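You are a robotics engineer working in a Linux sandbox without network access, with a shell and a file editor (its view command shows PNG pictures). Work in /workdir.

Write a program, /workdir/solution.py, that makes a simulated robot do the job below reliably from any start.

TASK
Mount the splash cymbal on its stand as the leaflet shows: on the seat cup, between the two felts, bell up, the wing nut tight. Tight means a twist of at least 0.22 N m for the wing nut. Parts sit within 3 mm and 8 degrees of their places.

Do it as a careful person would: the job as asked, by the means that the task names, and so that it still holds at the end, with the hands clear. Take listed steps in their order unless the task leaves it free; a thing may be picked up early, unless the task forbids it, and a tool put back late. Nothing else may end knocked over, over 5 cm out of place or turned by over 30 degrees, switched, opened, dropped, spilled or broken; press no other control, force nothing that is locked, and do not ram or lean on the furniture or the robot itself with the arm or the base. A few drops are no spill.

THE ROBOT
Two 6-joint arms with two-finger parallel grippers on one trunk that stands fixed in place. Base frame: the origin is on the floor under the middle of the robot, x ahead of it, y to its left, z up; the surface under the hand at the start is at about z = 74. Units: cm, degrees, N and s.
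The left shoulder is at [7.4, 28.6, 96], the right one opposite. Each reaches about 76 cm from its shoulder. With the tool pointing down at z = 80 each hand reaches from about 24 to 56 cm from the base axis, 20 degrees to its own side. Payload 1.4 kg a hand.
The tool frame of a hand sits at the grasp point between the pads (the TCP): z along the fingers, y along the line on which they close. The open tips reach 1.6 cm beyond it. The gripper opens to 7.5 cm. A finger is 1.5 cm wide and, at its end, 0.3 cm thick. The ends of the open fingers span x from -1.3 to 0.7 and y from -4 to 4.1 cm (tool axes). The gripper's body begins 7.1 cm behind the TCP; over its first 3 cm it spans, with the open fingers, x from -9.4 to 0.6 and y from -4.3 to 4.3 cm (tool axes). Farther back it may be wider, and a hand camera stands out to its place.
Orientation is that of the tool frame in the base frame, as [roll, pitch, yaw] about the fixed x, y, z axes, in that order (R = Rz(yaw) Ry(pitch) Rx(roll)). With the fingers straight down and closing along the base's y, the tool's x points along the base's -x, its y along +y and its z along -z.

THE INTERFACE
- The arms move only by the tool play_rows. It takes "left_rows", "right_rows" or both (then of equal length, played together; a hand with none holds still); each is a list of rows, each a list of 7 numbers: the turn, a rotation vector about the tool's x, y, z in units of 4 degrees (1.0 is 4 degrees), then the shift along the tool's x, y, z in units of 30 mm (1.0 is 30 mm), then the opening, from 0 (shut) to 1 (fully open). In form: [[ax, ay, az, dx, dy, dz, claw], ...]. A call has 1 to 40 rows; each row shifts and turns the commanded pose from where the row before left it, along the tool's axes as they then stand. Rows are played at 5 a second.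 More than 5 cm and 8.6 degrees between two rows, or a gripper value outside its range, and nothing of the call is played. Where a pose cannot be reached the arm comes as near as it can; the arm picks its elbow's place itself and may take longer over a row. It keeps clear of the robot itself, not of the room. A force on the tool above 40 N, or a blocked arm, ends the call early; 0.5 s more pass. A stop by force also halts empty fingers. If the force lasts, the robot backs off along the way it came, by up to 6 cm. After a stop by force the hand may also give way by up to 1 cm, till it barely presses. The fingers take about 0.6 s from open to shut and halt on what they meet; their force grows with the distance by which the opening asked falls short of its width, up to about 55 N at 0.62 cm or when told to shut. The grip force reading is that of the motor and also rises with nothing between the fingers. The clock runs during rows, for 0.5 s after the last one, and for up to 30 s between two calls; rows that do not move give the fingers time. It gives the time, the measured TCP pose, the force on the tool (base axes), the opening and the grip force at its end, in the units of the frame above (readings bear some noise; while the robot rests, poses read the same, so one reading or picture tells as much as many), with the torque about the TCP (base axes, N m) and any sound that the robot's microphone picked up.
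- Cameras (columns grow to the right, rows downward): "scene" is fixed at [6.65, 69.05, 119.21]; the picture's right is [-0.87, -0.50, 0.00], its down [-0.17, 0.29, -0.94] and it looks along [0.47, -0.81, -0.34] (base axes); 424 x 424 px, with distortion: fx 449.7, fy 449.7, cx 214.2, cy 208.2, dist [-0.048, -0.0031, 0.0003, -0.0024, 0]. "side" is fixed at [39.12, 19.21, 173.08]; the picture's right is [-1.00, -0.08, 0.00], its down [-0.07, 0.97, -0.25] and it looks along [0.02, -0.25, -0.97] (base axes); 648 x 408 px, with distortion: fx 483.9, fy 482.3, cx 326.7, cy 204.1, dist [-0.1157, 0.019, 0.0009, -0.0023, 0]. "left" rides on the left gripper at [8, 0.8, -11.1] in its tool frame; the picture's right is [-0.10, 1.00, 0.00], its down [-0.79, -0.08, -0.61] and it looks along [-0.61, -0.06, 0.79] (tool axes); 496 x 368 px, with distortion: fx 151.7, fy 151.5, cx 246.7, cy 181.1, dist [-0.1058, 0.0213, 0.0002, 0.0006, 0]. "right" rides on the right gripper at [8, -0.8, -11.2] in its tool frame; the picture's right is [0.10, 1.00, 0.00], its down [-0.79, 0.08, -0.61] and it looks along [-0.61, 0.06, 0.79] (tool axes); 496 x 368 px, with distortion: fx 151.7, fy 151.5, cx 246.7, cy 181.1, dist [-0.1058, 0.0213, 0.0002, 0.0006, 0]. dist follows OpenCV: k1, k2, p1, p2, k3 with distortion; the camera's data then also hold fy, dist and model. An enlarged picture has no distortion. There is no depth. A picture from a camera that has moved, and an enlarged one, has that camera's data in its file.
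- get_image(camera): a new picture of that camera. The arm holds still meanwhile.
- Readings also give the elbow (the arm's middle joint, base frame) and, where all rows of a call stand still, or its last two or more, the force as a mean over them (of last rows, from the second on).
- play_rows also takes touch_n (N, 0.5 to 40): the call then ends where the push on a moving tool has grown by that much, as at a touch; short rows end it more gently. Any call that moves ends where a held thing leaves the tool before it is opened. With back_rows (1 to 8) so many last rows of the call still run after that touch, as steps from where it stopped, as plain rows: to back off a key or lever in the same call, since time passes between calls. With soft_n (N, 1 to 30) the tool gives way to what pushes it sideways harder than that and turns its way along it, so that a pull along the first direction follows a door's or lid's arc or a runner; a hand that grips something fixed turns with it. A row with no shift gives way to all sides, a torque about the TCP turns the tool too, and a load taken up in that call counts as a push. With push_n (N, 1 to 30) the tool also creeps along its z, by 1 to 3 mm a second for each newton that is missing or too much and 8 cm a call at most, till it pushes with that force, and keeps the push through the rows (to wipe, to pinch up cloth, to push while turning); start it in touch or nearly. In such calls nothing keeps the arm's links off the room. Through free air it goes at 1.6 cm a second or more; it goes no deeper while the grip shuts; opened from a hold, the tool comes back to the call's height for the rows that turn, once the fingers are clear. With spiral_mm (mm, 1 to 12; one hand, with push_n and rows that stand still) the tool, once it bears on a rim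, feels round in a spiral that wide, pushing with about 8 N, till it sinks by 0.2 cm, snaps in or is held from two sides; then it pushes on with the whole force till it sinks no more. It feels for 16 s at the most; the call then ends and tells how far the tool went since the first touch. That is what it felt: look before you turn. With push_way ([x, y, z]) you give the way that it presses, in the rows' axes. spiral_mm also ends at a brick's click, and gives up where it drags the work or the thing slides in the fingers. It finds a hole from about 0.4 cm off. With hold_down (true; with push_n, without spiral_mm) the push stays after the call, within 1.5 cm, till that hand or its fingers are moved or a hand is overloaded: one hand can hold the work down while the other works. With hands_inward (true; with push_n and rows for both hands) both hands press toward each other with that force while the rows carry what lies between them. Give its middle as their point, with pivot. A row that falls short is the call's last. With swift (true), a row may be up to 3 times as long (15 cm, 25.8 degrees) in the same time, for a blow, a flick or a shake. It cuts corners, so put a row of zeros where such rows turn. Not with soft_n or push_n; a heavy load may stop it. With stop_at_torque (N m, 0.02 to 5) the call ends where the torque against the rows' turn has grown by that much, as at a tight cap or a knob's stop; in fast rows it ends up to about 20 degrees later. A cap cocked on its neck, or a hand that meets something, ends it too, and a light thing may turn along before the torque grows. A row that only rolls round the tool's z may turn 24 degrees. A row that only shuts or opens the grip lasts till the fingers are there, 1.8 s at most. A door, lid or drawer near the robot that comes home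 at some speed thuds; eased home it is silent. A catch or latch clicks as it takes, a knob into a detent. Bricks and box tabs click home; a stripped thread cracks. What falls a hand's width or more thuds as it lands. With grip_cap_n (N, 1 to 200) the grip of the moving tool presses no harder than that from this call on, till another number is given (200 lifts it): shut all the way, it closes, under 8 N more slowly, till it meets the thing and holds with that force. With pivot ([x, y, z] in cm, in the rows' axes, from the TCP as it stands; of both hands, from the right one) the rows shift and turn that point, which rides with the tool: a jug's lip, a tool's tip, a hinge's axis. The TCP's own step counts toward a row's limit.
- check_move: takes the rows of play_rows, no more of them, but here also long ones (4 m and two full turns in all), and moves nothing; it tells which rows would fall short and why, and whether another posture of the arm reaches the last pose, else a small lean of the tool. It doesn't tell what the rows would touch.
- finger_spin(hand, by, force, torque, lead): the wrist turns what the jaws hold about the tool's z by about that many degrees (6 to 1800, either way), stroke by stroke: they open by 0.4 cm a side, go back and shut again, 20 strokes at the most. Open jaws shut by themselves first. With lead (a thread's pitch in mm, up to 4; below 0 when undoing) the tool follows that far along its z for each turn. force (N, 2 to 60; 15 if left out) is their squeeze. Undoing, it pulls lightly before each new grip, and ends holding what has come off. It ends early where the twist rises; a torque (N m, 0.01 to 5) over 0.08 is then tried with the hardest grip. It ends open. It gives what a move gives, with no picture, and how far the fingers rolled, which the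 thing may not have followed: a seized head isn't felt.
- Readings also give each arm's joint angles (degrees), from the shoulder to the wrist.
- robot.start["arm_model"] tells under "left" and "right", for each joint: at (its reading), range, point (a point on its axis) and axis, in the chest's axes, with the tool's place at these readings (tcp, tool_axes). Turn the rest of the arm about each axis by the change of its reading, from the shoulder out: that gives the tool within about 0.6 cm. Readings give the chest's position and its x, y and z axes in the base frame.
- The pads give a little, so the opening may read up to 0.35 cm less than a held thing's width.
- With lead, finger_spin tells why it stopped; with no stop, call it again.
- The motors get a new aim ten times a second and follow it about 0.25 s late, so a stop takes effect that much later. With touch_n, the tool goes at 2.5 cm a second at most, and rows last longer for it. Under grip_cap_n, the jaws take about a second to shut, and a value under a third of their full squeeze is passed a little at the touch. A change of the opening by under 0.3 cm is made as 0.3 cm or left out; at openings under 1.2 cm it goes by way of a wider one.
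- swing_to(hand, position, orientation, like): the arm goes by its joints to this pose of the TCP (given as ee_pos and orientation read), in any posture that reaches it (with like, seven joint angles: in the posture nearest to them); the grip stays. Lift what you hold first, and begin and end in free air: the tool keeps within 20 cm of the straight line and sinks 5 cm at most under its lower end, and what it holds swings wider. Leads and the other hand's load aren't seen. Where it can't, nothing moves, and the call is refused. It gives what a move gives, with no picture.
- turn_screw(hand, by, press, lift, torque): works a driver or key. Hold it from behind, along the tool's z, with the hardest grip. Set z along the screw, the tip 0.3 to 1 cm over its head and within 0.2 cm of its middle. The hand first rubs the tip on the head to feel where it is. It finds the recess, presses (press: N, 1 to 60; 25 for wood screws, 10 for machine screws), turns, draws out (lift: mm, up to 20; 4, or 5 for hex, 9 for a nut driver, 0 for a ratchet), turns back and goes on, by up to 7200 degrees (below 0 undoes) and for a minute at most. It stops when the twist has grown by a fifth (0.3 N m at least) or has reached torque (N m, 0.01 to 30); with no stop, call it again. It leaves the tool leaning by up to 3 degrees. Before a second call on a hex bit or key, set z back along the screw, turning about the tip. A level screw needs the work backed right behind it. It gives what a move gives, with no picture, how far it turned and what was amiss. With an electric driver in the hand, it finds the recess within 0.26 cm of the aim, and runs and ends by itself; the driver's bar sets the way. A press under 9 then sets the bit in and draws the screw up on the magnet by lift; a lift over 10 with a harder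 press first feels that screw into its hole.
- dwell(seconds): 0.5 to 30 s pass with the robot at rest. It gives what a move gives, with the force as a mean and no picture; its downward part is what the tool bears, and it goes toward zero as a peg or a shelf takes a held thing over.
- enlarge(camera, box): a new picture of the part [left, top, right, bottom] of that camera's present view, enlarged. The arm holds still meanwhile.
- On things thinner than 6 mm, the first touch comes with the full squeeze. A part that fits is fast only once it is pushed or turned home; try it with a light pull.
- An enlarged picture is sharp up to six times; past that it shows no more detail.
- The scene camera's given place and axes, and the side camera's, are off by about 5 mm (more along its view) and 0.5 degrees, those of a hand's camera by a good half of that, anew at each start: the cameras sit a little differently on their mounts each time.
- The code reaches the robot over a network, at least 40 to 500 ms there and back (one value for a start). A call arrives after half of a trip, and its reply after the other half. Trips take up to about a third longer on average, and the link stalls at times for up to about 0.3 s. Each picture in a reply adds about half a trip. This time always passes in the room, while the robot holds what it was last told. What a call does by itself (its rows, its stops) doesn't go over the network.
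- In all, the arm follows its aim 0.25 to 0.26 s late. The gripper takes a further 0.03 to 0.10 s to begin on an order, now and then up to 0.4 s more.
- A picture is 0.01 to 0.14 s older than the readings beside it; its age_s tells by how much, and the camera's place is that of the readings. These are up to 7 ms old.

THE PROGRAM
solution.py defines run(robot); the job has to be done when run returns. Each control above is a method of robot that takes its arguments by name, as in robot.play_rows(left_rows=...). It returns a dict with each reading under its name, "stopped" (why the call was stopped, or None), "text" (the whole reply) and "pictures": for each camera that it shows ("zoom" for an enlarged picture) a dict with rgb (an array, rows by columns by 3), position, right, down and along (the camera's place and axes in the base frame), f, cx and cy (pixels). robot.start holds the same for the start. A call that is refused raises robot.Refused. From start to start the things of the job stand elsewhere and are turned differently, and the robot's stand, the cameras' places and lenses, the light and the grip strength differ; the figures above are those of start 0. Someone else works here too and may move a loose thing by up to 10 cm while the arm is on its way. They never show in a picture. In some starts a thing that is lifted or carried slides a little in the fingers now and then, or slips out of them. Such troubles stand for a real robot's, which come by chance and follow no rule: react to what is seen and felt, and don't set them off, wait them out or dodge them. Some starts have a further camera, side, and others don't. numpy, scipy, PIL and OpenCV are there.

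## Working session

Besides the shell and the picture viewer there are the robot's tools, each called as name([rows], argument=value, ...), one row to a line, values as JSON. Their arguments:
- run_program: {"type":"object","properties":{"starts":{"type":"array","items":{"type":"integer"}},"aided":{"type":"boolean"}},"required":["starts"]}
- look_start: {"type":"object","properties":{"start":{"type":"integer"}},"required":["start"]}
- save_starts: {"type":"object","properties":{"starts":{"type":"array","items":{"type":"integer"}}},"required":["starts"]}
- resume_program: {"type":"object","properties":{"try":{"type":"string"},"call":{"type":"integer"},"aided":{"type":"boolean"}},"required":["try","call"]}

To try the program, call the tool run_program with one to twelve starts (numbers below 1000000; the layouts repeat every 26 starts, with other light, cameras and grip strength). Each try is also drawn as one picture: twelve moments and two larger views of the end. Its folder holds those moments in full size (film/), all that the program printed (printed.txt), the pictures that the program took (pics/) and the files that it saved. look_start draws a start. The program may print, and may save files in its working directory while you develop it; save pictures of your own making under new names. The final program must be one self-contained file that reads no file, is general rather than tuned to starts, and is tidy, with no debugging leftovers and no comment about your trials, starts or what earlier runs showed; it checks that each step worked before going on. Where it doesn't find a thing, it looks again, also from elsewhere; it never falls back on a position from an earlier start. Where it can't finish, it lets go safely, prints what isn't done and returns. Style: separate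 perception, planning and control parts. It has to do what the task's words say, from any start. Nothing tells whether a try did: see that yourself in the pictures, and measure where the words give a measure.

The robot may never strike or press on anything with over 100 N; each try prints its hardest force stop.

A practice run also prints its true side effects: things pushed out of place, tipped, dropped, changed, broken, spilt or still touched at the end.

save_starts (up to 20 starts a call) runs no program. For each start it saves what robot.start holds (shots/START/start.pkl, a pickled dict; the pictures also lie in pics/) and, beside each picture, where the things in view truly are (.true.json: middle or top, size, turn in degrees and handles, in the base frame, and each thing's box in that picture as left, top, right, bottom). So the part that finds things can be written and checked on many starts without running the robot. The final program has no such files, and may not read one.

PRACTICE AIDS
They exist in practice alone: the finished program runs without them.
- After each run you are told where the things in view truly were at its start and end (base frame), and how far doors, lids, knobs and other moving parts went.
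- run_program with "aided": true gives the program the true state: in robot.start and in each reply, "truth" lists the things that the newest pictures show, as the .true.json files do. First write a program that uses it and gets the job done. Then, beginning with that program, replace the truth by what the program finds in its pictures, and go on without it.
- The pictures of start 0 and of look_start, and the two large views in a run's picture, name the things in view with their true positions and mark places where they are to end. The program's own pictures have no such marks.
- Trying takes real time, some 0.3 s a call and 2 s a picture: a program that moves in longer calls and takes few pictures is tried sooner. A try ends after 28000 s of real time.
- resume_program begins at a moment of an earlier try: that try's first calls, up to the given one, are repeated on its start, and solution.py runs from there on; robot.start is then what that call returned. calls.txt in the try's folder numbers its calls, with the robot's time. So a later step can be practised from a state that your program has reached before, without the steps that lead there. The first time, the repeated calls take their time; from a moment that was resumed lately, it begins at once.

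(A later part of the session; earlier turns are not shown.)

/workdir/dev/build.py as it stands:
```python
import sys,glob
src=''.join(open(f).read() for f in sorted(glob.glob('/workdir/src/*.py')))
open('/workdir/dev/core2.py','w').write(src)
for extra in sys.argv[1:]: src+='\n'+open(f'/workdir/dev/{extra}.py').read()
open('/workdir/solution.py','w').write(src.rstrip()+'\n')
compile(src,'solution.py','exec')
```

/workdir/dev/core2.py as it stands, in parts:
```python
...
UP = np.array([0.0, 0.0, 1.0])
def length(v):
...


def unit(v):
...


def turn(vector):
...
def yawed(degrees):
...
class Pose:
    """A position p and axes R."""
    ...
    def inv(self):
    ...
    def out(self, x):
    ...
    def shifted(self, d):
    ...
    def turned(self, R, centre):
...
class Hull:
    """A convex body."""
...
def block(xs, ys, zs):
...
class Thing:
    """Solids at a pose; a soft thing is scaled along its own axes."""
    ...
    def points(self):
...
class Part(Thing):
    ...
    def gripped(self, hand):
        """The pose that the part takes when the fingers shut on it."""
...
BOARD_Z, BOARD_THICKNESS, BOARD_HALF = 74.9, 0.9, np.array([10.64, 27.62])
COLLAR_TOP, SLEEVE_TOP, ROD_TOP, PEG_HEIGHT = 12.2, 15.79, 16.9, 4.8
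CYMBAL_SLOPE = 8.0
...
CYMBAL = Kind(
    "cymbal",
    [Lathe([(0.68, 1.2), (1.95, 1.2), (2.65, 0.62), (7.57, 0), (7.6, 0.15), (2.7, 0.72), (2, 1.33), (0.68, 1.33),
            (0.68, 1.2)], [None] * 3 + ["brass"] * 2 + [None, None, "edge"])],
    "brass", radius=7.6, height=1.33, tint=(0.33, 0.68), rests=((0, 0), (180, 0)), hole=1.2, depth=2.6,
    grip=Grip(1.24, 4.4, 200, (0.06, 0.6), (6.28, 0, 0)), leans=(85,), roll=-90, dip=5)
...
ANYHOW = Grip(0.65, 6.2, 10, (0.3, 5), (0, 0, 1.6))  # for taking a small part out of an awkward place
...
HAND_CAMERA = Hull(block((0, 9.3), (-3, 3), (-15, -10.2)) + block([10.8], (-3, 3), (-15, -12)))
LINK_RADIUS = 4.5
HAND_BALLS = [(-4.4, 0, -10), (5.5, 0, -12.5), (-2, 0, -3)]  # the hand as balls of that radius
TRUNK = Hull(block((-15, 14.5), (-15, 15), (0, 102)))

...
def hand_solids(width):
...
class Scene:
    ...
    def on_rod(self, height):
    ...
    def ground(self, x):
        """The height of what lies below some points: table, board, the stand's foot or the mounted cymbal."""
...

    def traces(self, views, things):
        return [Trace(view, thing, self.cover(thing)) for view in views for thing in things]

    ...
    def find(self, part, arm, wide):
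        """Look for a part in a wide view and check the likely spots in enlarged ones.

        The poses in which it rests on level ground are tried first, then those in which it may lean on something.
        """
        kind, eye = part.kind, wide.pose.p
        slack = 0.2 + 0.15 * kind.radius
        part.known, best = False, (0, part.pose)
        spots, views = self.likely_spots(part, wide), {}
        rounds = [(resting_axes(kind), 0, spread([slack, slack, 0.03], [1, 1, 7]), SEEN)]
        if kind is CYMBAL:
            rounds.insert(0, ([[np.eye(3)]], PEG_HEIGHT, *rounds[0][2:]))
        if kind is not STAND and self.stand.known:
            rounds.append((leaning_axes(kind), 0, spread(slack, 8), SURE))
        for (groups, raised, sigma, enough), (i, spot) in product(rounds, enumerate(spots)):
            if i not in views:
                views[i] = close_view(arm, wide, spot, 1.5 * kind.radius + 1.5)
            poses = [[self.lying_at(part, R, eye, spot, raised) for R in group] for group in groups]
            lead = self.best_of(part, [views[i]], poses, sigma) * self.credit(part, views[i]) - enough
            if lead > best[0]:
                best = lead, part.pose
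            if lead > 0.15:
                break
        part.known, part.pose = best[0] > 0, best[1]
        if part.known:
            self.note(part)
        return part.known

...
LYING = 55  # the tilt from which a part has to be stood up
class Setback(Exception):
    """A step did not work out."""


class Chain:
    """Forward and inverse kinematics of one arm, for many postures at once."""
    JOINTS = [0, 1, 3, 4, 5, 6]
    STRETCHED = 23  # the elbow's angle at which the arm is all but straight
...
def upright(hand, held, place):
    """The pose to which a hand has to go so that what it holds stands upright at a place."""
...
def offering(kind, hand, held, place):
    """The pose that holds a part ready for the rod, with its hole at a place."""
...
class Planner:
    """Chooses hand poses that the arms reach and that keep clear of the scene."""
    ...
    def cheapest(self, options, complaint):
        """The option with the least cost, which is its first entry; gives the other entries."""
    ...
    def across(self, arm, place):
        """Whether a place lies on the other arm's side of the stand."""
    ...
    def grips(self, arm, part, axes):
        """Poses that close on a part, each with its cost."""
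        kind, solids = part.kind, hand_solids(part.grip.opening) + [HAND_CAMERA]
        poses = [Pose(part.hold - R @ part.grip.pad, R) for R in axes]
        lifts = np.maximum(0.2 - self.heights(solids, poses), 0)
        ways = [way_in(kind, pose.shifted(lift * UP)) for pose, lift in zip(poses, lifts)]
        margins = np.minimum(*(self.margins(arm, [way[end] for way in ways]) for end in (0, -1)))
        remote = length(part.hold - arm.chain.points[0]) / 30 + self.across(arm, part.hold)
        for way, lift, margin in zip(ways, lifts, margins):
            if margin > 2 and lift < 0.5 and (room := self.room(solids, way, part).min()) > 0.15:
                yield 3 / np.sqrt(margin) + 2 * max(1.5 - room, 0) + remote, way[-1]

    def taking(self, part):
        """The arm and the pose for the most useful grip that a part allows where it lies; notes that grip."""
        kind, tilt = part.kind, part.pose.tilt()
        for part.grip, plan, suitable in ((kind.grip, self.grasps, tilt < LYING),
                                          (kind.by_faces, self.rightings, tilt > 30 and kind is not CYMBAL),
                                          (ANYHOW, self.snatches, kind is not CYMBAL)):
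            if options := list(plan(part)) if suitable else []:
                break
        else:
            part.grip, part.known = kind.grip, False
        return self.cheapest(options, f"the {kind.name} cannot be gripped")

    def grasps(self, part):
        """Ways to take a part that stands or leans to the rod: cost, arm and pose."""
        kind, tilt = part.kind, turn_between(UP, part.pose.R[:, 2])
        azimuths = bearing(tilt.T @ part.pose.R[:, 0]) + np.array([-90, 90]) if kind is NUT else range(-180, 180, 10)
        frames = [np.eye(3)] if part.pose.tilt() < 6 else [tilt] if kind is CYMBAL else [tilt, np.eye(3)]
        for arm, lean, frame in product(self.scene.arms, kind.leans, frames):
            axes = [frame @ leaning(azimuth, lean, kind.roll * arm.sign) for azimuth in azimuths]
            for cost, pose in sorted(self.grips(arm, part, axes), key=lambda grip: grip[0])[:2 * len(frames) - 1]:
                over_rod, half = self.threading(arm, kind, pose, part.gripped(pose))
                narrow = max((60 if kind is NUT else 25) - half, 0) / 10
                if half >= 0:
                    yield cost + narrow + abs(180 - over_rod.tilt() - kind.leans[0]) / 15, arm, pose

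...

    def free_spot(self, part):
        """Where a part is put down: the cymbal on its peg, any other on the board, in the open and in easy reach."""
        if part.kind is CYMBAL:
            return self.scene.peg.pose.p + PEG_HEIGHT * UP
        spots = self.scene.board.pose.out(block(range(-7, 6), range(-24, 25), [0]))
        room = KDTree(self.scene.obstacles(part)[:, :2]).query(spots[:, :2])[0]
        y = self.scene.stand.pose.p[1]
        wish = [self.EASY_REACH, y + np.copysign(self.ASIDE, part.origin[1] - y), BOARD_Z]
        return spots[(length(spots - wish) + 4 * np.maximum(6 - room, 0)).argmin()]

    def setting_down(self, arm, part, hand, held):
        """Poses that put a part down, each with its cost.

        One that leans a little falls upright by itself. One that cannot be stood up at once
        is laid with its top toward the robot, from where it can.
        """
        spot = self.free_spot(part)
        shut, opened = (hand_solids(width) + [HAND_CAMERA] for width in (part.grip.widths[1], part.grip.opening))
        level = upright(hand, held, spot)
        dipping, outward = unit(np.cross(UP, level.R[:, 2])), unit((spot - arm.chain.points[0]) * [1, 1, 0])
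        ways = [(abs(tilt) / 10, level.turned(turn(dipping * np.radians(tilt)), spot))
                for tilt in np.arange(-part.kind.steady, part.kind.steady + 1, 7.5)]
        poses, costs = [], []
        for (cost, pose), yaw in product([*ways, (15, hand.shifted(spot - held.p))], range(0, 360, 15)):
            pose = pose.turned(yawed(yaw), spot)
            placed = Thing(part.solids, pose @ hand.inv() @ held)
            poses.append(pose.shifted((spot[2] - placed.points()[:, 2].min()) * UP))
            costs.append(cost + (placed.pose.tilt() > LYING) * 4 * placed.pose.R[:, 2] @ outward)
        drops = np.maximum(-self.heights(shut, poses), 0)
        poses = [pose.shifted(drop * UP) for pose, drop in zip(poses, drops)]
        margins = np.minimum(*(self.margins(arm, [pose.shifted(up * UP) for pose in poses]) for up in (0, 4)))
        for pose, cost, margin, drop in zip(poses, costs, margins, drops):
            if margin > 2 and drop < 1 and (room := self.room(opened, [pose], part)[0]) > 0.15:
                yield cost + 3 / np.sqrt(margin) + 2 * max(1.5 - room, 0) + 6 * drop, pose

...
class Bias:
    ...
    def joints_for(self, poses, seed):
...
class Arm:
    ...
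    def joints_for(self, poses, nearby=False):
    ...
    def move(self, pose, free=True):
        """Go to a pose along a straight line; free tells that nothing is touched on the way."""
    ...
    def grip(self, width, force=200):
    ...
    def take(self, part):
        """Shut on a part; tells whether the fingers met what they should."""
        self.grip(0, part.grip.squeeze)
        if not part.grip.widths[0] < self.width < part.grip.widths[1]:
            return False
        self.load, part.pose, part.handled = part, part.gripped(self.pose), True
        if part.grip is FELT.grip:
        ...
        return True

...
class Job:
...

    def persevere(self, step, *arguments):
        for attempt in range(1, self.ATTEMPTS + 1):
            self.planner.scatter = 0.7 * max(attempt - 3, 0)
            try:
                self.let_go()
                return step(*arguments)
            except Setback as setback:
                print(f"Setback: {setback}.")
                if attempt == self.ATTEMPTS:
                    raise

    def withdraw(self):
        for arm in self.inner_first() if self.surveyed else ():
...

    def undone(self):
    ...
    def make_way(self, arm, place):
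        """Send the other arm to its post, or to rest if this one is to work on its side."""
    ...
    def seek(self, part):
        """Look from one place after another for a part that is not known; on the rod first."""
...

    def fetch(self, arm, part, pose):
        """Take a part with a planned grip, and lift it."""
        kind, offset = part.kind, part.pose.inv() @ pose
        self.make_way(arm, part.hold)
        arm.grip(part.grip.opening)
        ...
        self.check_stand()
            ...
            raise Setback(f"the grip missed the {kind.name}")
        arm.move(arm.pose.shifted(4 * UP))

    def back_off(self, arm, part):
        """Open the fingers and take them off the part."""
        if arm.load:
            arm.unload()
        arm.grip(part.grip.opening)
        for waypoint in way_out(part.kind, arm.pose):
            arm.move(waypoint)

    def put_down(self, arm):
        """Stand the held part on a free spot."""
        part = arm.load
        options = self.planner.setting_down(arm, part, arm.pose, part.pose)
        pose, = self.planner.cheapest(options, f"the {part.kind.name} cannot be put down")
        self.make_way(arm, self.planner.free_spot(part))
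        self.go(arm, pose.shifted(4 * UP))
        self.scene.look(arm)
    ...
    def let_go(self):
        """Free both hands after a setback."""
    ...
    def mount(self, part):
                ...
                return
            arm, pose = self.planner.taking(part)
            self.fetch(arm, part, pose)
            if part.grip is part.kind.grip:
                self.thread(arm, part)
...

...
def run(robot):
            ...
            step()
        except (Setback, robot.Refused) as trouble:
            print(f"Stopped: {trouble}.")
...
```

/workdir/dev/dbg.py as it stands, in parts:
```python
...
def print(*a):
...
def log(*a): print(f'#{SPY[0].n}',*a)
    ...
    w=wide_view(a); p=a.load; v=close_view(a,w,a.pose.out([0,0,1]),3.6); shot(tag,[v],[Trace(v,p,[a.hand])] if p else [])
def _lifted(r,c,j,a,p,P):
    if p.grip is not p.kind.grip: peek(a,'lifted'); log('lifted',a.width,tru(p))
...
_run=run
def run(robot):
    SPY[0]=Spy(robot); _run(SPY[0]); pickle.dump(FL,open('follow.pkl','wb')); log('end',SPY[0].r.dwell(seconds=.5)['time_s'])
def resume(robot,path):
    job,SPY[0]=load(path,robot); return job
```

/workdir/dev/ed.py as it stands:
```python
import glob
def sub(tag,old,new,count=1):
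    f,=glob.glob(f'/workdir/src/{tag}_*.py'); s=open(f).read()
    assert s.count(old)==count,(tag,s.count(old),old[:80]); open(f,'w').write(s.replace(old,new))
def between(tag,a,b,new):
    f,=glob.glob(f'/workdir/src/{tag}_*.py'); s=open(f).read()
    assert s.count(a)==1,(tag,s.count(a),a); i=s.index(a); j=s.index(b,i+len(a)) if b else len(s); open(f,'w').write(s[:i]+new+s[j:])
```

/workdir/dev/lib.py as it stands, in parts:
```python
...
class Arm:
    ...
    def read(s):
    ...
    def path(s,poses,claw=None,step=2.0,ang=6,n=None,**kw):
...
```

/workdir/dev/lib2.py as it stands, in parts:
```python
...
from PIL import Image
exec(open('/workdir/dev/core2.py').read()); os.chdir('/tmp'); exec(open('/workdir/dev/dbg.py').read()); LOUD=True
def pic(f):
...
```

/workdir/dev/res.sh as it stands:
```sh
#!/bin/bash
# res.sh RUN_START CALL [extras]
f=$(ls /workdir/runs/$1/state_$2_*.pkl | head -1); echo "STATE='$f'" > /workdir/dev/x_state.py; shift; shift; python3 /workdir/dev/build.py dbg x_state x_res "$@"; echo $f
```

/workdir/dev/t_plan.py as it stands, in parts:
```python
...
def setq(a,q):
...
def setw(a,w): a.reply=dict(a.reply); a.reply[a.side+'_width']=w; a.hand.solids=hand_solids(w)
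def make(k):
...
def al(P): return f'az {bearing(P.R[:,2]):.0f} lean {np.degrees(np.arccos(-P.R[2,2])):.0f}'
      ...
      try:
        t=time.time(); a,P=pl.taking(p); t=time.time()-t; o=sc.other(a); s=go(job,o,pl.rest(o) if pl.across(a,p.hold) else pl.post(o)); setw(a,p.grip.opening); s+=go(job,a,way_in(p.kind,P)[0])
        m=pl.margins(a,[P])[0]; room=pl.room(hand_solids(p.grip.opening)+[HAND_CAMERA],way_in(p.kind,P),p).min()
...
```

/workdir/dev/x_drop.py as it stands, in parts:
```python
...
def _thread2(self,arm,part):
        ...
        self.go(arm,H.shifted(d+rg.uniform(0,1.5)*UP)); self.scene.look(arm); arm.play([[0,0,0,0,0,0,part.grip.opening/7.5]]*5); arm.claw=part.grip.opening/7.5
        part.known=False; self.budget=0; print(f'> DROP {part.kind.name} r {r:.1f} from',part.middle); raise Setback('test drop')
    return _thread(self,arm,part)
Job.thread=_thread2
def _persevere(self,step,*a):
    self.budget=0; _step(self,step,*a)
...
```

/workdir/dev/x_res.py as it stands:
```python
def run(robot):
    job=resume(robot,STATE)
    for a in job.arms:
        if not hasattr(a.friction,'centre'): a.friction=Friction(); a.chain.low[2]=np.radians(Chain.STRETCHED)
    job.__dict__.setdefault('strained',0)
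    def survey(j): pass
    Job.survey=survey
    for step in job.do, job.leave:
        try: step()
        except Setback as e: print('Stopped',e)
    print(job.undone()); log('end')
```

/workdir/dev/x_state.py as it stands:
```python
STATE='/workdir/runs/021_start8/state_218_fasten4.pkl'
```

```bash
cd /workdir && python3 - <<'E'
import sys; sys.path.insert(0,'dev')
from ed import *
sub('b',"(5.5, 0, -12.5), (-2, 0, -3)]","(7.5, 0, -13), (-2, 0, -3)]")
sub('b',"TRUNK = Hull(block((-15, 14.5), (-15, 15), (0, 102)))","TRUNK = Hull(block((-15, 14.5), (-45, 45), (0, 100)))  # with the shoulders")
sub('b',"COLLAR_TOP, SLEEVE_TOP, ROD_TOP, PEG_HEIGHT = 12.2, 15.79, 16.9, 4.8","COLLAR_TOP, ROD_TOP, PEG_HEIGHT = 12.2, 16.9, 4.8")
sub('e','''    """A step did not work out."""
''','''    """A step did not work out."""


class Impasse(Exception):
    """A step did not work out however often it was tried."""
''')
between('e','    def taking(self, part):','    def grasps(self, part):','''    def takings(self, part):
        """Ways to take a part with the most useful grip that it allows where it lies; notes that grip."""
        kind, tilt = part.kind, part.pose.tilt()
        for part.grip, plan, suitable in ((kind.grip, self.grasps, tilt < LYING),
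                                          (kind.by_faces, self.rightings, tilt > 30 and kind is not CYMBAL),
                                          (ANYHOW, self.snatches, kind is not CYMBAL)):
            if suitable and (options := list(plan(part))):
                return options
        part.grip = kind.grip
        return []

''')
sub('d','''    def traces(self, views, things):''','''    def under_cymbal(self, part):
        offset = part.middle - self.cymbal.pose.p
        return self.cymbal.mounted and offset[2] < 0 and length(offset[:2]) < CYMBAL.radius + 5

    def traces(self, views, things):''')
sub('d',"part.known, best = False, (0, part.pose)","part.known, part.mounted, best = False, False, (0, part.pose)")
sub('f',"self.load, part.pose, part.handled = part, part.gripped(self.pose), True","self.load, part.pose, part.handled, part.mounted = part, part.gripped(self.pose), True, False")
between('g','    def persevere(self, step, *arguments):','    def withdraw(self):','''    def persevere(self, step, *arguments):
        for attempt in range(self.ATTEMPTS):
            self.planner.scatter = 0.7 * max(attempt - 2, 0)
            try:
                self.let_go()
                return step(*arguments)
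            except Setback as setback:
                print(f"Setback: {setback}.")
        raise Impasse("too many setbacks")

''')
between('g','    def fetch(self, arm, part, pose):','        self.make_way(arm, part.hold)','''    def fetch(self, part):
        """Take a part and lift it; gives the arm that holds it."""
        options = self.planner.takings(part)
        if not options and self.scene.under_cymbal(part):
            self.uncover(part)
            options = self.planner.takings(part)
        kind, part.known = part.kind, bool(options)
        arm, pose = self.planner.cheapest(options, f"the {kind.name} cannot be gripped")
        offset = part.pose.inv() @ pose
''')
sub('g','''        arm.move(arm.pose.shifted(4 * UP))

    def back_off''','''        arm.move(arm.pose.shifted(4 * UP))
        return arm

    def uncover(self, part):
        """Take the cymbal off to get at a part that lies under it, and put it back."""
        covers = [other for other in self.scene.parts[2:] if other.mounted]
        for other in *covers[::-1], part:
            self.persevere(self.set_aside, other)
        for other in covers:
            self.persevere(self.mount, other)

    def set_aside(self, part):
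        self.seek(self.scene.stand)
        self.seek(part)
        self.put_down(self.fetch(part))

    def back_off''')
sub('g','''            arm, pose = self.planner.taking(part)
            self.fetch(arm, part, pose)
''','''            arm = self.fetch(part)
''')
sub('g',"except (Setback, robot.Refused) as trouble:","except (Impasse, robot.Refused) as trouble:")
s=open('dev/dbg.py').read()
s=s.replace("def _lifted(r,c,j,a,p,P):","def _lifted(a,c,j,p):")
open('dev/dbg.py','w').write(s)
s=open('dev/t_plan.py').read()
s=s.replace("a,P=pl.taking(p)","a,P=pl.cheapest(pl.takings(p),'none')")
open('dev/t_plan.py','w').write(s)
open('dev/x_res.py','w').write('''def run(robot):
    job=resume(robot,STATE)
    def survey(j): pass
    Job.survey=survey
    for step in job.do, job.leave:
        try: step()
        except Impasse as e: print('Stopped',e)
    print('>',job.undone()); log('end')
''')
s=open('dev/x_drop.py').read()
s=s[:s.index('def _persevere')].replace("self.budget=0; ","")+"Job.ATTEMPTS=16\n_cheapest=Planner.cheapest\ndef _ch(s,*a):\n    s.scatter=max(s.scatter-3.5,0); return _cheapest(s,*a)\nPlanner.cheapest=_ch\n"
open('dev/x_drop.py','w').write(s)
E
grep -n SLEEVE_TOP src/*.py; python3 dev/build.py; python3 dev/t_plan.py 0 1 2 3 4 5 6 7 8 9 10 11 12 > /tmp/plan_after.txt 2>&1; diff <(sed 's/[0-9.]*s\b//g' /tmp/plan_before.txt) <(sed 's/[0-9.]*s\b//g' /tmp/plan_after.txt); bash dev/res.sh 040_start31 411 x_short
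```

```text
2c2
<    seat cup  right az 20 lean 32 m 36 room 2.5  -> az 35 lean 32 70.0 [1 c0.0 ][1 c0.0 ][2 c0.0 ][0 c0.0 ] gap 7.0
---
>    seat cup  right az 20 lean 32 m 36 room 2.5  -> az 35 lean 32 70.0 [1 c0.0 ][2 c0.0 ][2 c0.0 ][0 c0.0 ] gap 7.0
23c23
<    seat cup  right az 30 lean 32 m 34 room 3.8  -> az 40 lean 32 60.0 [1 c0.0 ][1 c0.0 ][2 c0.0 ][0 c0.0 ] gap 6.6
---
>    seat cup  right az 30 lean 32 m 34 room 3.8  -> az 40 lean 32 60.0 [1 c0.0 ][2 c0.0 ][2 c0.0 ][0 c0.0 ] gap 6.6
30c30
<    seat cup  right az 30 lean 32 m 34 room 1.8  -> az 43 lean 32 37.5 [1 c0.0 ][1 c0.0 ][2 c0.0 ][0 c0.0 ] gap 6.6
---
>    seat cup  right az 30 lean 32 m 34 room 1.8  -> az 43 lean 32 37.5 [1 c0.0 ][2 c0.0 ][2 c0.0 ][0 c0.0 ] gap 6.6
37c37
<    seat cup  right az 40 lean 32 m 36 room 3.8  -> az 48 lean 32 62.5 [1 c0.0 ][1 c0.0 ][2 c0.0 ][0 c0.0 ] gap 5.6
---
>    seat cup  right az 40 lean 32 m 36 room 3.8  -> az 48 lean 32 62.5 [1 c0.0 ][2 c0.0 ][2 c0.0 ][0 c0.0 ] gap 5.6
44c44
<    seat cup  right az 40 lean 32 m 35 room 4.1  -> az 48 lean 32 62.5 [1 c0.0 ][1 c0.0 ][2 c0.0 ][0 c0.0 ] gap 5.6
---
>    seat cup  right az 40 lean 32 m 35 room 4.1  -> az 48 lean 32 62.5 [1 c0.0 ][2 c0.0 ][2 c0.0 ][0 c0.0 ] gap 5.6
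51c51
<    seat cup  right az 30 lean 32 m 32 room 3.2  -> az 43 lean 32 37.5 [1 c0.0 ][1 c0.0 ][2 c0.0 ][0 c0.0 ] gap 6.6
---
>    seat cup  right az 30 lean 32 m 32 room 3.2  -> az 43 lean 32 37.5 [1 c0.0 ][2 c0.0 ][2 c0.0 ][0 c0.0 ] gap 6.6
58c58
<    seat cup  right az 30 lean 32 m 34 room 4.1  -> az 40 lean 32 60.0 [1 c0.0 ][1 c0.0 ][2 c0.0 ][0 c0.0 ] gap 6.6
---
>    seat cup  right az 30 lean 32 m 34 room 4.1  -> az 40 lean 32 60.0 [1 c0.0 ][2 c0.0 ][2 c0.0 ][0 c0.0 ] gap 6.6
72c72
<    seat cup  right az 20 lean 32 m 36 room 2.1  -> az 35 lean 32 70.0 [1 c0.0 ][1 c0.0 ][2 c0.0 ][0 c0.0 ] gap 7.0
---
>    seat cup  right az 20 lean 32 m 36 room 2.1  -> az 35 lean 32 70.0 [1 c0.0 ][2 c0.0 ][2 c0.0 ][0 c0.0 ] gap 7.0
83c83
<    wing nut  right az 25 lean 32 m 34 room 5.1  -> az 78 lean 32 67.5 [0 c0.0 ][3 c0.0 ][2 c0.0 ][0 c0.0 ] gap 7.4
---
>    wing nut  right az 25 lean 32 m 34 room 5.1  -> az 78 lean 32 67.5 [0 c0.0 ][3 c0.0 ][2 c0.0 ][0 c0.0 ] gap 7.7
86c86
<    seat cup  right az 40 lean 32 m 32 room 3.8  -> az 42 lean 32 37.5 [1 c0.0 ][1 c0.0 ][2 c0.0 ][0 c0.0 ] gap 6.6
---
>    seat cup  right az 40 lean 32 m 32 room 3.8  -> az 42 lean 32 37.5 [1 c0.0 ][2 c0.0 ][2 c0.0 ][0 c0.0 ] gap 6.6
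/workdir/runs/040_start31/state_411_withdraw.pkl
```

resume_program(try="040_start31", call=411, aided=true)

```text
start 31: the program ran to its end; ended at 653 s after 65 calls; force stops 0; side effects: splash cymbal is still touched; picture: runs/042_start31/film.png
truly, at the start (base frame, cm): seat cup middle [35.5, -5.5, 76.7], turned -90.0 degrees; cymbal felt middle [45.0, -5.5, 75.5], turned -90.0 degrees; splash cymbal middle [40.0, 25.0, 80.4], turned -90.0 degrees; cymbal felt middle [42.5, -11.6, 75.5], turned -135.0 degrees; wing nut middle [35.0, -14.0, 76.1], turned -65.0 degrees; cymbal stand middle [40.0, 7.0, 83.3], turned -90.0 degrees; grey parts board middle [40.0, 7.0, 77.8], turned -90.0 degrees; leaflet middle [69.8, 8.9, 87.3], turned -87.0 degrees
truly, at the end (base frame, cm): seat cup middle [39.9, 7.0, 88.9], turned -53.0 degrees; cymbal felt middle [40.0, 7.0, 88.6], turned -8.0 degrees; splash cymbal middle [39.7, 7.1, 92.9], turned -120.0 degrees; cymbal felt middle [42.1, -14.1, 75.5], turned -42.0 degrees; wing nut middle [45.1, 1.7, 76.1], turned -118.0 degrees; cymbal stand middle [40.0, 7.0, 83.3], turned -90.0 degrees; grey parts board middle [40.0, 7.0, 77.8], turned -90.0 degrees; leaflet middle [69.8, 8.9, 87.3], turned -87.0 degrees
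Setback: the cymbal cannot be put down.
Setback: the cymbal cannot be put down.
Setback: the cymbal cannot be put down.
Setback: the cymbal cannot be put down.
Setback: the cymbal cannot be put down.
Setback: the cymbal cannot be put down.
Setback: the cymbal cannot be put down.
Setback: the cymbal cannot be put down.
Setback: the cymbal cannot be put down.
Stopped too many setbacks
Setback: the cymbal cannot be put down.
Setback: the cymbal cannot be put down.
Setback: the cymbal cannot be put down.
Setback: the cymbal cannot be put down.
Setback: the cymbal cannot be put down.
Setback: the cymbal cannot be put down.
Setback: the cymbal cannot be put down.
Setback: the cymbal cannot be put down.
Setback: the cymbal cannot be put down.
Stopped too many setbacks
> ['the cymbal is not mounted', 'the felt is not mounted', 'the wing nut is not mounted', 'the wing nut is not tight']
```

```bash
cd /workdir && cut -c1-200 runs/042_start31/log.txt | head -20; cat > dev/t_peg.py <<'E'
import sys; sys.path.insert(0,'/workdir/dev')
from t_plan import *
for k in map(int,sys.argv[1:]):
    job=make(k); sc=job.scene; pl=job.planner; S=sc.stand.pose.p
    for p in sc.parts[:3]: p.pose=Pose(sc.on_rod(p.seat)); p.mounted=True
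    c=sc.cymbal; a,P=pl.cheapest(pl.takings(c),'x'); setq(a,a.joints_for([P])[0][0]); a.load=c; c.pose=c.gripped(a.pose); c.mounted=False; setw(a,.2); setq(a,a.joints_for([P.shifted(4*UP)])[0][0])
    o=list(pl.setting_down(a,c,a.pose,c.pose)); print(k,S,sc.peg.pose.p,a.side,al(P),c.pose.tilt(),[(round(x[0],1),al(x[1])) for x in o])
E
python3 dev/t_peg.py 0 1 2 3 4 5 11
```

```text
saved 411 survey
saved 411 mount0
saved 411 mount1
saved 411 mount2
saved 411 mount3
saved 411 _short4
#417 gauge wing nut False 0.30 rod 0.91 hole [ 0.03 -0.   -1.  ] t0.0 y61 d [0. 0. 0.] | truth [45.1, 1.7, 76.1] y-118.0 t0 tint [0.4  0.06] [0.22 0.32]
#419 find wing nut r True 0.79 [0.08 0.05] [45.89  1.62 76.08] t0 y62 | truth [45.1, 1.7, 76.1] y-118.0 t0
saved 419 set_aside3
#425 confirm felt r az60 l32 True 0.60 [0.03 0.02 0.08] t1 [array([0.65, 0.09], dtype=float32)]
#430 take True w 3.0 F [-1.3, -0.6, 1.7] off [-0.11 -0.06 -0.07]
#440 down az30 l33 2.98 [ 42.58 -14.14  75.51] t0 | truth [42.1, -14.1, 75.5] y-42.0 t1 [-1.3, -0.1, 3.0]
#445 find felt r True 0.83 [0.23 0.08] [ 42.57 -14.13  75.55] t1 y3 | truth [42.1, -14.1, 75.5] y-42.0 t0
saved 445 set_aside2
#451 look r board 0.80 stand 0.38 d [-0.    0.15 -0.04] [ 0.35  0.16 -0.39]
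#452 confirm cymbal r az80 l85 True 0.97 [-0.02  0.1  -0.05] t0 [array([0.35, 0.72], dtype=float32)]
#458 take True w 0.15 F [1.5, -0.4, -0.2] off [0.03 0.16 0.04]
Setback: the cymbal cannot be put down.
Setback: the cymbal cannot be put down.
Setback: the cymbal cannot be put down.
0 [45.  -3.  74.9] [45.  15.  74.9] right az 70 lean 85 9.42414914215354 [(np.float64(15.7), 'az -5 lean 85'), (np.float64(16.3), 'az 10 lean 85')]
1 [50.  -3.  74.9] [50.  15.  74.9] right az 60 lean 85 9.424639492394768 [(np.float64(15.8), 'az -15 lean 85'), (np.float64(15.7), 'az 0 lean 85'), (np.float64(17.6), 'az 15 lean 85')]
2 [50.   2.  74.9] [50.  20.  74.9] left az -60 lean 85 9.424670673404862 [(np.float64(2.1), 'az -60 lean 90'), (np.float64(3.0), 'az -75 lean 90'), (np.float64(15.7), 'az -60 lean 85'), (np.float64(15.9), 'az -45 lean 85'), (np.float64(16.3), 'az -75 lean 85')]
3 [45.   2.  74.9] [45.  20.  74.9] left az -70 lean 85 9.424245408283282 [(np.float64(2.4), 'az -70 lean 90'), (np.float64(16.1), 'az -70 lean 85'), (np.float64(15.8), 'az -55 lean 85')]
4 [45.   7.  74.9] [45.  25.  74.9] left az -70 lean 85 9.423830390959385 [(np.float64(16.6), 'az -70 lean 85'), (np.float64(15.8), 'az -55 lean 85'), (np.float64(16.5), 'az -40 lean 85')]
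5 [40.   7.  74.9] [40.  25.  74.9] right az 80 lean 85 9.424387091004492 []
11 [50.  -8.  74.9] [50.  10.  74.9] right az 60 lean 85 9.42428206911315 [(np.float64(15.8), 'az -15 lean 85'), (np.float64(16.0), 'az 0 lean 85'), (np.float64(18.0), 'az 15 lean 85')]
```

```bash
cd /workdir && python3 - <<'E'
import sys; sys.path.insert(0,'dev')
from ed import *
sub('e',"+ self.across(arm, part.hold)\n","+ self.across(arm, part.origin)\n")
between('e','    def free_spot(self, part):','        spots = self.scene.board','''    def free_spot(self, part):
        """Where a part is put down: the cymbal on its peg, any other on the board, in the open and in easy reach."""
        if part.kind is CYMBAL:
            return self.scene.peg.pose.p + (PEG_HEIGHT + CYMBAL.hole) * UP
''')
between('e','    def setting_down(self, arm, part, hand, held):','        drops = np.maximum','''    def placings(self, arm, part, hand, held):
        """Poses in which a held part touches its free spot, each with its cost.

        One that leans a little falls upright by itself. One that cannot be stood up at once
        is laid with its top toward the robot, from where it can.
        """
        spot = self.free_spot(part)
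        if part.kind is CYMBAL:
            yield from ((0, offering(CYMBAL, hand, held, spot).turned(yawed(yaw), spot)) for yaw in range(0, 360, 5))
            return
        level = upright(hand, held, spot)
        dipping, outward = unit(np.cross(UP, level.R[:, 2])), unit((spot - arm.chain.points[0]) * [1, 1, 0])
        ways = [(abs(tilt) / 10, level.turned(turn(dipping * np.radians(tilt)), spot))
                for tilt in np.arange(-part.kind.steady, part.kind.steady + 1, 7.5)]
        for (cost, pose), yaw in product([*ways, (15, hand.shifted(spot - held.p))], range(0, 360, 15)):
            pose = pose.turned(yawed(yaw), spot)
            placed = Thing(part.solids, pose @ hand.inv() @ held)
            cost += (placed.pose.tilt() > LYING) * 4 * placed.pose.R[:, 2] @ outward
            yield cost, pose.shifted((spot[2] - placed.points()[:, 2].min()) * UP)

    def setting_down(self, arm, part, hand, held):
        """Those placings that the arm can make, raised where the hand would meet the ground."""
        shut, opened = (hand_solids(width) + [HAND_CAMERA] for width in (part.grip.widths[1], part.grip.opening))
        costs, poses = zip(*self.placings(arm, part, hand, held))
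''')
s=open('dev/t_peg.py').read().replace("[(round(x[0],1),al(x[1])) for x in o]","[(round(float(x[0]),1),al(x[1]),round(x[1].p[2],1).item()) for x in o]")
open('dev/t_peg.py','w').write(s)
E
python3 dev/build.py; python3 dev/t_peg.py 0 1 2 3 4 5 11
```

```text
0 [45.  -3.  74.9] [45.  15.  74.9] left az -70 lean 85 9.424561143011692 [(0.8, 'az -70 lean 85', 80.1), (0.7, 'az -65 lean 85', 80.1), (0.8, 'az -60 lean 85', 80.1), (1.2, 'az -55 lean 85', 80.1), (1.7, 'az -85 lean 85', 80.1), (1.3, 'az -80 lean 85', 80.1), (1.0, 'az -75 lean 85', 80.1)]
1 [50.  -3.  74.9] [50.  15.  74.9] left az -60 lean 85 9.424942908135854 [(0.6, 'az -60 lean 85', 80.1), (0.7, 'az -55 lean 85', 80.1), (0.9, 'az -50 lean 85', 80.1), (1.2, 'az -45 lean 85', 80.1), (1.6, 'az -85 lean 85', 80.1), (1.2, 'az -80 lean 85', 80.1), (1.0, 'az -75 lean 85', 80.1), (0.8, 'az -70 lean 85', 80.1), (0.7, 'az -65 lean 85', 80.1)]
2 [50.   2.  74.9] [50.  20.  74.9] left az -60 lean 85 9.424670673404862 [(0.7, 'az -60 lean 85', 80.1), (0.7, 'az -55 lean 85', 80.1), (0.8, 'az -50 lean 85', 80.1), (0.9, 'az -45 lean 85', 80.1), (1.3, 'az -40 lean 85', 80.1), (1.7, 'az -80 lean 85', 80.1), (1.4, 'az -75 lean 85', 80.1), (1.1, 'az -70 lean 85', 80.1), (0.9, 'az -65 lean 85', 80.1)]
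3 [45.   2.  74.9] [45.  20.  74.9] left az -70 lean 85 9.424245408283282 [(1.1, 'az -70 lean 85', 80.1), (0.9, 'az -65 lean 85', 80.1), (0.8, 'az -60 lean 85', 80.1), (0.8, 'az -55 lean 85', 80.1), (1.2, 'az -50 lean 85', 80.1), (1.7, 'az -80 lean 85', 80.1), (1.5, 'az -75 lean 85', 80.1)]
4 [45.   7.  74.9] [45.  25.  74.9] left az -70 lean 85 9.423830390959385 [(1.7, 'az -70 lean 85', 80.1), (1.3, 'az -65 lean 85', 80.1), (1.0, 'az -60 lean 85', 80.1), (0.9, 'az -55 lean 85', 80.1), (0.8, 'az -50 lean 85', 80.1), (1.1, 'az -45 lean 85', 80.1), (1.6, 'az -75 lean 85', 80.1)]
5 [40.   7.  74.9] [40.  25.  74.9] left az -70 lean 85 9.423996869245416 [(1.7, 'az -70 lean 85', 80.1), (1.5, 'az -65 lean 85', 80.1), (1.2, 'az -60 lean 85', 80.1), (1.0, 'az -55 lean 85', 80.1), (1.0, 'az -50 lean 85', 80.1)]
11 [50.  -8.  74.9] [50.  10.  74.9] left az -50 lean 85 9.425578897526206 [(1.0, 'az -50 lean 85', 80.1), (1.4, 'az -45 lean 85', 80.1), (2.9, 'az -90 lean 85', 80.1), (1.1, 'az -85 lean 85', 80.1), (0.9, 'az -80 lean 85', 80.1), (0.8, 'az -75 lean 85', 80.1), (0.7, 'az -70 lean 85', 80.1), (0.6, 'az -65 lean 85', 80.1), (0.7, 'az -60 lean 85', 80.1), (0.8, 'az -55 lean 85', 80.1)]
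```

```bash
cd /workdir && bash dev/res.sh 040_start31 411 x_short
```

```text
/workdir/runs/040_start31/state_411_withdraw.pkl
```

resume_program(try="040_start31", call=411, aided=true)

```text
start 31: the program ran to its end; ended at 935 s after 276 calls; force stops 0; side effects: none; picture: runs/043_start31/film.png
truly, at the start (base frame, cm): seat cup middle [35.5, -5.5, 76.7], turned -90.0 degrees; cymbal felt middle [45.0, -5.5, 75.5], turned -90.0 degrees; splash cymbal middle [40.0, 25.0, 80.4], turned -90.0 degrees; cymbal felt middle [42.5, -11.6, 75.5], turned -135.0 degrees; wing nut middle [35.0, -14.0, 76.1], turned -65.0 degrees; cymbal stand middle [40.0, 7.0, 83.3], turned -90.0 degrees; grey parts board middle [40.0, 7.0, 77.8], turned -90.0 degrees; leaflet middle [69.8, 8.9, 87.3], turned -87.0 degrees
truly, at the end (base frame, cm): seat cup middle [40.1, 7.0, 88.9], turned -53.0 degrees; splash cymbal middle [40.1, 7.0, 88.7], turned -134.0 degrees; cymbal felt middle [40.0, 7.0, 90.0], turned -21.0 degrees; wing nut middle [40.0, 7.0, 92.6], turned 73.0 degrees; cymbal stand middle [40.0, 7.0, 83.3], turned -90.0 degrees; grey parts board middle [40.0, 7.0, 77.8], turned -90.0 degrees; address label middle [36.3, 74.0, 81.5], turned -90.0 degrees
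> []
```

```bash
cd /workdir && grep -v saved runs/043_start31/log.txt | cut -c1-190; bash dev/res.sh 040_start30 779 x_short
```

```text
#417 gauge wing nut False 0.29 rod 0.93 hole [ 0.04  0.   -1.  ] t0.0 y61 d [0. 0. 0.] | truth [45.1, 1.7, 76.1] y-118.0 t0 tint [0.45 0.05] [0.29 0.16]
#419 find wing nut r True 0.81 [0.06 0.06] [45.85  1.59 76.09] t0 y61 | truth [45.1, 1.7, 76.1] y-118.0 t0
#425 confirm felt r az60 l32 True 0.61 [0.06 0.1  0.02] t1 [array([0.65, 0.08], dtype=float32)]
#431 take True w 3.0 F [-0.9, -0.2, 3.1] off [ 0.12  0.04 -0.02]
#442 down az30 l33 3.0 [ 42.6  -14.1   75.43] t0 | truth [42.0, -14.2, 75.5] y-42.0 t2 [0.1, -0.4, 1.3]
#447 find felt r True 0.83 [0.24 0.08] [ 42.55 -14.25  75.54] t1 y-2 | truth [42.0, -14.2, 75.5] y-42.0 t0
#453 confirm cymbal l az-70 l84 True 0.90 [-0.01  0.01 -0.09] t0 [array([0.34, 0.61], dtype=float32)]
#460 take True w 0.15 F [0.2, 1.1, -0.5] off [0.01 0.06 0.03]
#465 look l board 0.91 stand 0.25 d [ 0.06 -0.13  0.09] [-0.02 -0.03  0.04]
#472 look l board 0.89 stand 0.15 d [-0.03 -0.1  -0.02] [ 0.06  0.02 -0.04]
#473 find cymbal l True 0.99 [0.35 0.57] [40.81 24.86 80.37] t1 y0 | truth [40.1, 24.8, 80.4] y-105.0 t0
#478 confirm wing nut r az129 l30 True 0.75 [-0.48  0.12 -0.14] t1 [array([0.11, 0.12], dtype=float32)]
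#481 take True w 1.73 F [-2.4, -2.4, 0.3] off [ 0.02 -0.02 -0.01]
#484 lifted 1.73 | truth [45.5, 1.6, 79.5] y-72.0 t0
#492 down az25 l30 1.73 [45.63 -7.1  76.  ] t0 | truth [44.8, -7.2, 76.1] y-177.0 t1 [-1.4, -0.2, 0.8]
#497 find wing nut r True 0.81 [0.05 0.03] [45.47 -7.18 76.02] t1 y2 | truth [44.8, -7.2, 76.1] y-177.0 t0
#502 confirm cymbal l az-50 l85 True 0.97 [ 0.17 -0.01 -0.06] t0 [array([0.36, 0.63], dtype=float32)]
#506 take True w 0.15 F [0.2, 1.2, 0.4] off [-0.01  0.16 -0.02]
#517 gauge cymbal True 0.85 rod 0.71 hole [ 0.04 -0.13  2.7 ] t5.2 y-27 d [ 0.05 -0.19  0.44] | truth [40.1, 7.0, 93.9] y-132.0 t5 tint [0.31 0.66] [0.33 0.69] [0.23 0.34] [0.32 0.61]
#529 gauge cymbal True 0.94 rod 0.86 hole [0.1  0.09 0.44] t4.7 y-29 d [ 0.02  0.04 -0.1 ] | truth [40.1, 7.2, 91.7] y-135.0 t5 tint [0.37 0.7 ] [0.38 0.67] [0.36 0.75] [0.44 1.  ]
#545 sink -1.9 13 True
#552 gauge cymbal True 0.94 rod 0.84 hole [ 0.05 -0.12 -2.41] t4.9 y-29 d [-0.04 -0.04  0.12] | truth [40.1, 7.0, 88.8] y-135.0 t5 tint [0.36 0.71] [0.34 0.62] [0.26 0.58]
#552 lower True az-79 l84 F [-1.0, -0.1, 0.1] w 0.15
#561 gauge cymbal True 0.93 rod 0.84 hole [ 0.1  -0.06 -2.62] t0.2 y-29 d [ 0.12 -0.07 -0.01] | truth [40.1, 7.0, 88.7] y-135.0 t0 tint [0.35 0.72] [0.34 0.54] [0.3  0.43] [0.28 0.48]
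#566 confirm felt r az19 l31 True 0.75 [ 0.   -0.    0.03] t1 [array([0.58, 0.08], dtype=float32)]
#573 take True w 3.12 F [-0.4, -0.2, 0.2] off [0.06 0.03 0.14]
#581 gauge felt True 0.74 rod 0.94 hole [ 0.04 -0.16  1.87] t0.8 y45 d [-0.06 -0.04 -0.13] | truth [40.0, 6.8, 94.2] y-17.0 t1 tint [0.53 0.1 ] [0.39 0.11]
#590 gauge felt True 0.76 rod 0.92 hole [-0.16 -0.07  0.28] t0.4 y46 d [-0.04 -0.03 -0.06] | truth [39.9, 6.9, 92.6] y-17.0 t1 tint [0.52 0.09] [0.45 0.1 ]
#599 gauge felt True 0.76 rod 0.93 hole [-0.09  0.09  0.52] t0.0 y47 d [ 0.02 -0.02  0.07] | truth [39.9, 7.1, 92.8] y-17.0 t1 tint [0.52 0.1 ] [0.44 0.11]
#606 sink -1.6 4 True
#610 gauge felt True 0.73 rod 0.91 hole [ 0.01  0.02 -1.35] t5.1 y44 d [-0.25 -0.1  -0.04] | truth [40.1, 7.1, 91.0] y-20.0 t5 tint [0.49 0.09] [0.47 0.15]
#610 lower True az47 l32 F [1.9, 0.9, 1.8] w 3.1
#616 gauge felt True 0.59 rod 0.95 hole [ 0.03 -0.05 -2.43] t1.0 y45 d [-0.01 -0.06  0.02] | truth [40.0, 7.0, 90.0] y-21.0 t0 tint [0.64 0.1 ] [0.48 0.09]
#623 confirm wing nut r az93 l32 True 0.78 [-0.14  0.05  0.05] t1 [array([0.2, 0.3], dtype=float32)]
#626 take True w 4.47 F [0.1, 0.9, 2.1] off [-0.07  0.03 -0.02]
#634 gauge wing nut True 0.78 rod 0.91 hole [ 0.07 -0.15  2.07] t1.2 y1 d [ 0.03 -0.21 -0.11] | truth [40.1, 6.9, 95.0] y-177.0 t0 tint [0.16 0.19] [0.17 0.16]
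#642 gauge wing nut True 0.77 rod 0.92 hole [-0.12 -0.12  0.57] t0.3 y1 d [ 0.   -0.01 -0.05] | truth [39.9, 6.9, 93.5] y-178.0 t2 tint [0.17 0.18] [0.12 0.21]
#651 gauge wing nut True 0.78 rod 0.92 hole [-0.18 -0.07  0.42] t0.3 y2 d [-0.12  0.03 -0.01] | truth [39.8, 6.9, 93.3] y-178.0 t2 tint [0.16 0.19] [0.1  0.18]
#660 gauge wing nut True 0.78 rod 0.91 hole [-0.06 -0.11  0.32] t0.3 y2 d [-0.03 -0.03 -0.04] | truth [40.0, 6.9, 93.2] y-178.0 t2 tint [0.16 0.2 ] [0.1  0.19]
#666 gauge wing nut True 0.75 rod 0.91 hole [-0.02  0.05 -0.26] t1.9 y2 d [0.02 0.03 0.08] | truth [40.0, 7.0, 92.6] y-178.0 t0 tint [0.21 0.36] [0.1  0.18]
#666 lower True az96 l31 F [-1.0, -0.7, 1.3] w 4.47
#676 screw r False az96 l31 -> az-14 l31 w 4.47 T [-0.03  0.09  0.06  0.1   0.07  0.05  0.07  0.08  0.03] Fz 1.9 lat 3.7 [40.0, 7.0, 83.3] yaw-90.0 tilt0
#678 engage True [0.03]
#684 gauge wing nut True 0.81 rod 0.97 hole [-0.03  0.01 -0.28] t1.1 y-108 d [ 0.   -0.02  0.09] | truth [40.0, 7.0, 92.6] y73.0 t0 tint [0.12 0.11] [0.11 0.2 ]
> []
#687 end
/workdir/runs/040_start30/state_779_withdraw.pkl
```

resume_program(try="040_start30", call=779, aided=true)

```text
start 30: the program ran to its end; ended at 1646 s after 246 calls; force stops 0; side effects: none; picture: runs/044_start30/film.png
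truly, at the start (base frame, cm): seat cup middle [39.7, -7.1, 76.7], turned -104.0 degrees; cymbal felt middle [50.0, -5.5, 75.5], turned -90.0 degrees; splash cymbal middle [45.0, 25.0, 80.4], turned -90.0 degrees; cymbal felt middle [47.3, -12.1, 75.5], turned 96.0 degrees; wing nut middle [40.0, -14.0, 76.1], turned -65.0 degrees; cymbal stand middle [45.0, 7.0, 83.3], turned -90.0 degrees; grey parts board middle [45.0, 7.0, 77.8], turned -90.0 degrees
truly, at the end (base frame, cm): seat cup middle [45.0, 6.9, 88.9], turned 14.0 degrees; cymbal felt middle [45.0, 6.9, 88.6], turned 55.0 degrees; splash cymbal middle [45.0, 7.0, 88.7], turned -126.0 degrees; cymbal felt middle [45.0, 6.9, 90.0], turned 164.0 degrees; wing nut middle [45.0, 7.0, 92.6], turned 73.0 degrees; cymbal stand middle [45.0, 7.0, 83.3], turned -90.0 degrees; grey parts board middle [45.0, 7.0, 77.8], turned -90.0 degrees; address label middle [41.3, 74.0, 81.5], turned -90.0 degrees
> []
```

```bash
cd /workdir && bash dev/res.sh 040_start6 529 x_short
```

```text
/workdir/runs/040_start6/state_529_withdraw.pkl
```

resume_program(try="040_start6", call=529, aided=true)

```text
start 6: the program ran to its end; ended at 1355 s after 395 calls; force stops 0; side effects: none; picture: runs/045_start6/film.png
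truly, at the start (base frame, cm): seat cup middle [37.0, -6.3, 76.7], turned -19.0 degrees; cymbal felt middle [45.0, -5.5, 75.5], turned -90.0 degrees; splash cymbal middle [40.0, 25.0, 80.4], turned -90.0 degrees; cymbal felt middle [42.6, -15.4, 75.5], turned 73.0 degrees; wing nut middle [35.0, -14.0, 76.1], turned -65.0 degrees; cymbal stand middle [40.0, 7.0, 83.3], turned -90.0 degrees; grey parts board middle [40.0, 7.0, 77.8], turned -90.0 degrees
truly, at the end (base frame, cm): seat cup middle [40.1, 7.0, 88.9], turned -15.0 degrees; cymbal felt middle [40.1, 7.0, 88.6], turned 82.0 degrees; splash cymbal middle [40.1, 7.1, 88.7], turned -131.0 degrees; cymbal felt middle [40.0, 7.0, 90.0], turned -124.0 degrees; wing nut middle [40.0, 7.0, 92.6], turned 74.0 degrees; cymbal stand middle [40.0, 7.0, 83.3], turned -90.0 degrees; grey parts board middle [40.0, 7.0, 77.8], turned -90.0 degrees; address label middle [36.3, 74.0, 81.5], turned -90.0 degrees
   !! 611 ['stopped in row 12 (right hand): the held thing left the tool']
Setback: the wing nut left the fingers.
> lost wing nut at [42.38 -5.63 80.11] w 0.0 from [46.85  3.25 76.1 ] stand [40.42  7.4 ] now [42.8, -5.4, 76.1] yaw-81.0 tilt180
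Setback: the wing nut cannot be gripped.
Setback: the grip missed the wing nut.
Setback: the wing nut is not where it was.
   !! 827 ['stopped in row 6 (right hand): the held thing left the tool']
Setback: the wing nut left the fingers.
> lost wing nut at [ 45.15 -13.91  79.74] w 0.0 from [ 45.36 -13.91  75.85] stand [40.47  7.33] now [44.5, -14.2, 75.8] yaw-122.0 tilt90
> []
```

```bash
cd /workdir && bash dev/res.sh 040_start29 679 x_short
```

```text
/workdir/runs/040_start29/state_679_withdraw.pkl
```

resume_program(try="040_start29", call=679, aided=true)

```text
start 29: the program ran to its end; ended at 1258 s after 118 calls; force stops 0; side effects: none; picture: runs/046_start29/film.png
truly, at the start (base frame, cm): seat cup middle [41.7, -10.3, 76.7], turned -16.0 degrees; cymbal felt middle [50.0, -10.5, 75.5], turned -90.0 degrees; splash cymbal middle [45.0, 20.0, 80.4], turned -90.0 degrees; cymbal felt middle [49.0, -19.0, 75.5], turned -90.0 degrees; wing nut middle [40.0, -19.0, 76.1], turned -65.0 degrees; cymbal stand middle [45.0, 2.0, 83.3], turned -90.0 degrees; grey parts board middle [45.0, 2.0, 77.8], turned -90.0 degrees
truly, at the end (base frame, cm): seat cup middle [45.0, 2.1, 88.9], turned -85.0 degrees; cymbal felt middle [45.0, 2.0, 88.6], turned -153.0 degrees; splash cymbal middle [45.1, 2.0, 88.7], turned -100.0 degrees; cymbal felt middle [45.0, 2.1, 90.0], turned -77.0 degrees; wing nut middle [45.0, 2.0, 92.6], turned -111.0 degrees; address label middle [41.3, 69.0, 81.5], turned -90.0 degrees; label feeder middle [45.6, 69.0, 77.7], turned -90.0 degrees; cymbal stand middle [45.0, 2.0, 83.3], turned -90.0 degrees
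Setback: the wing nut is not where it was.
> []
```

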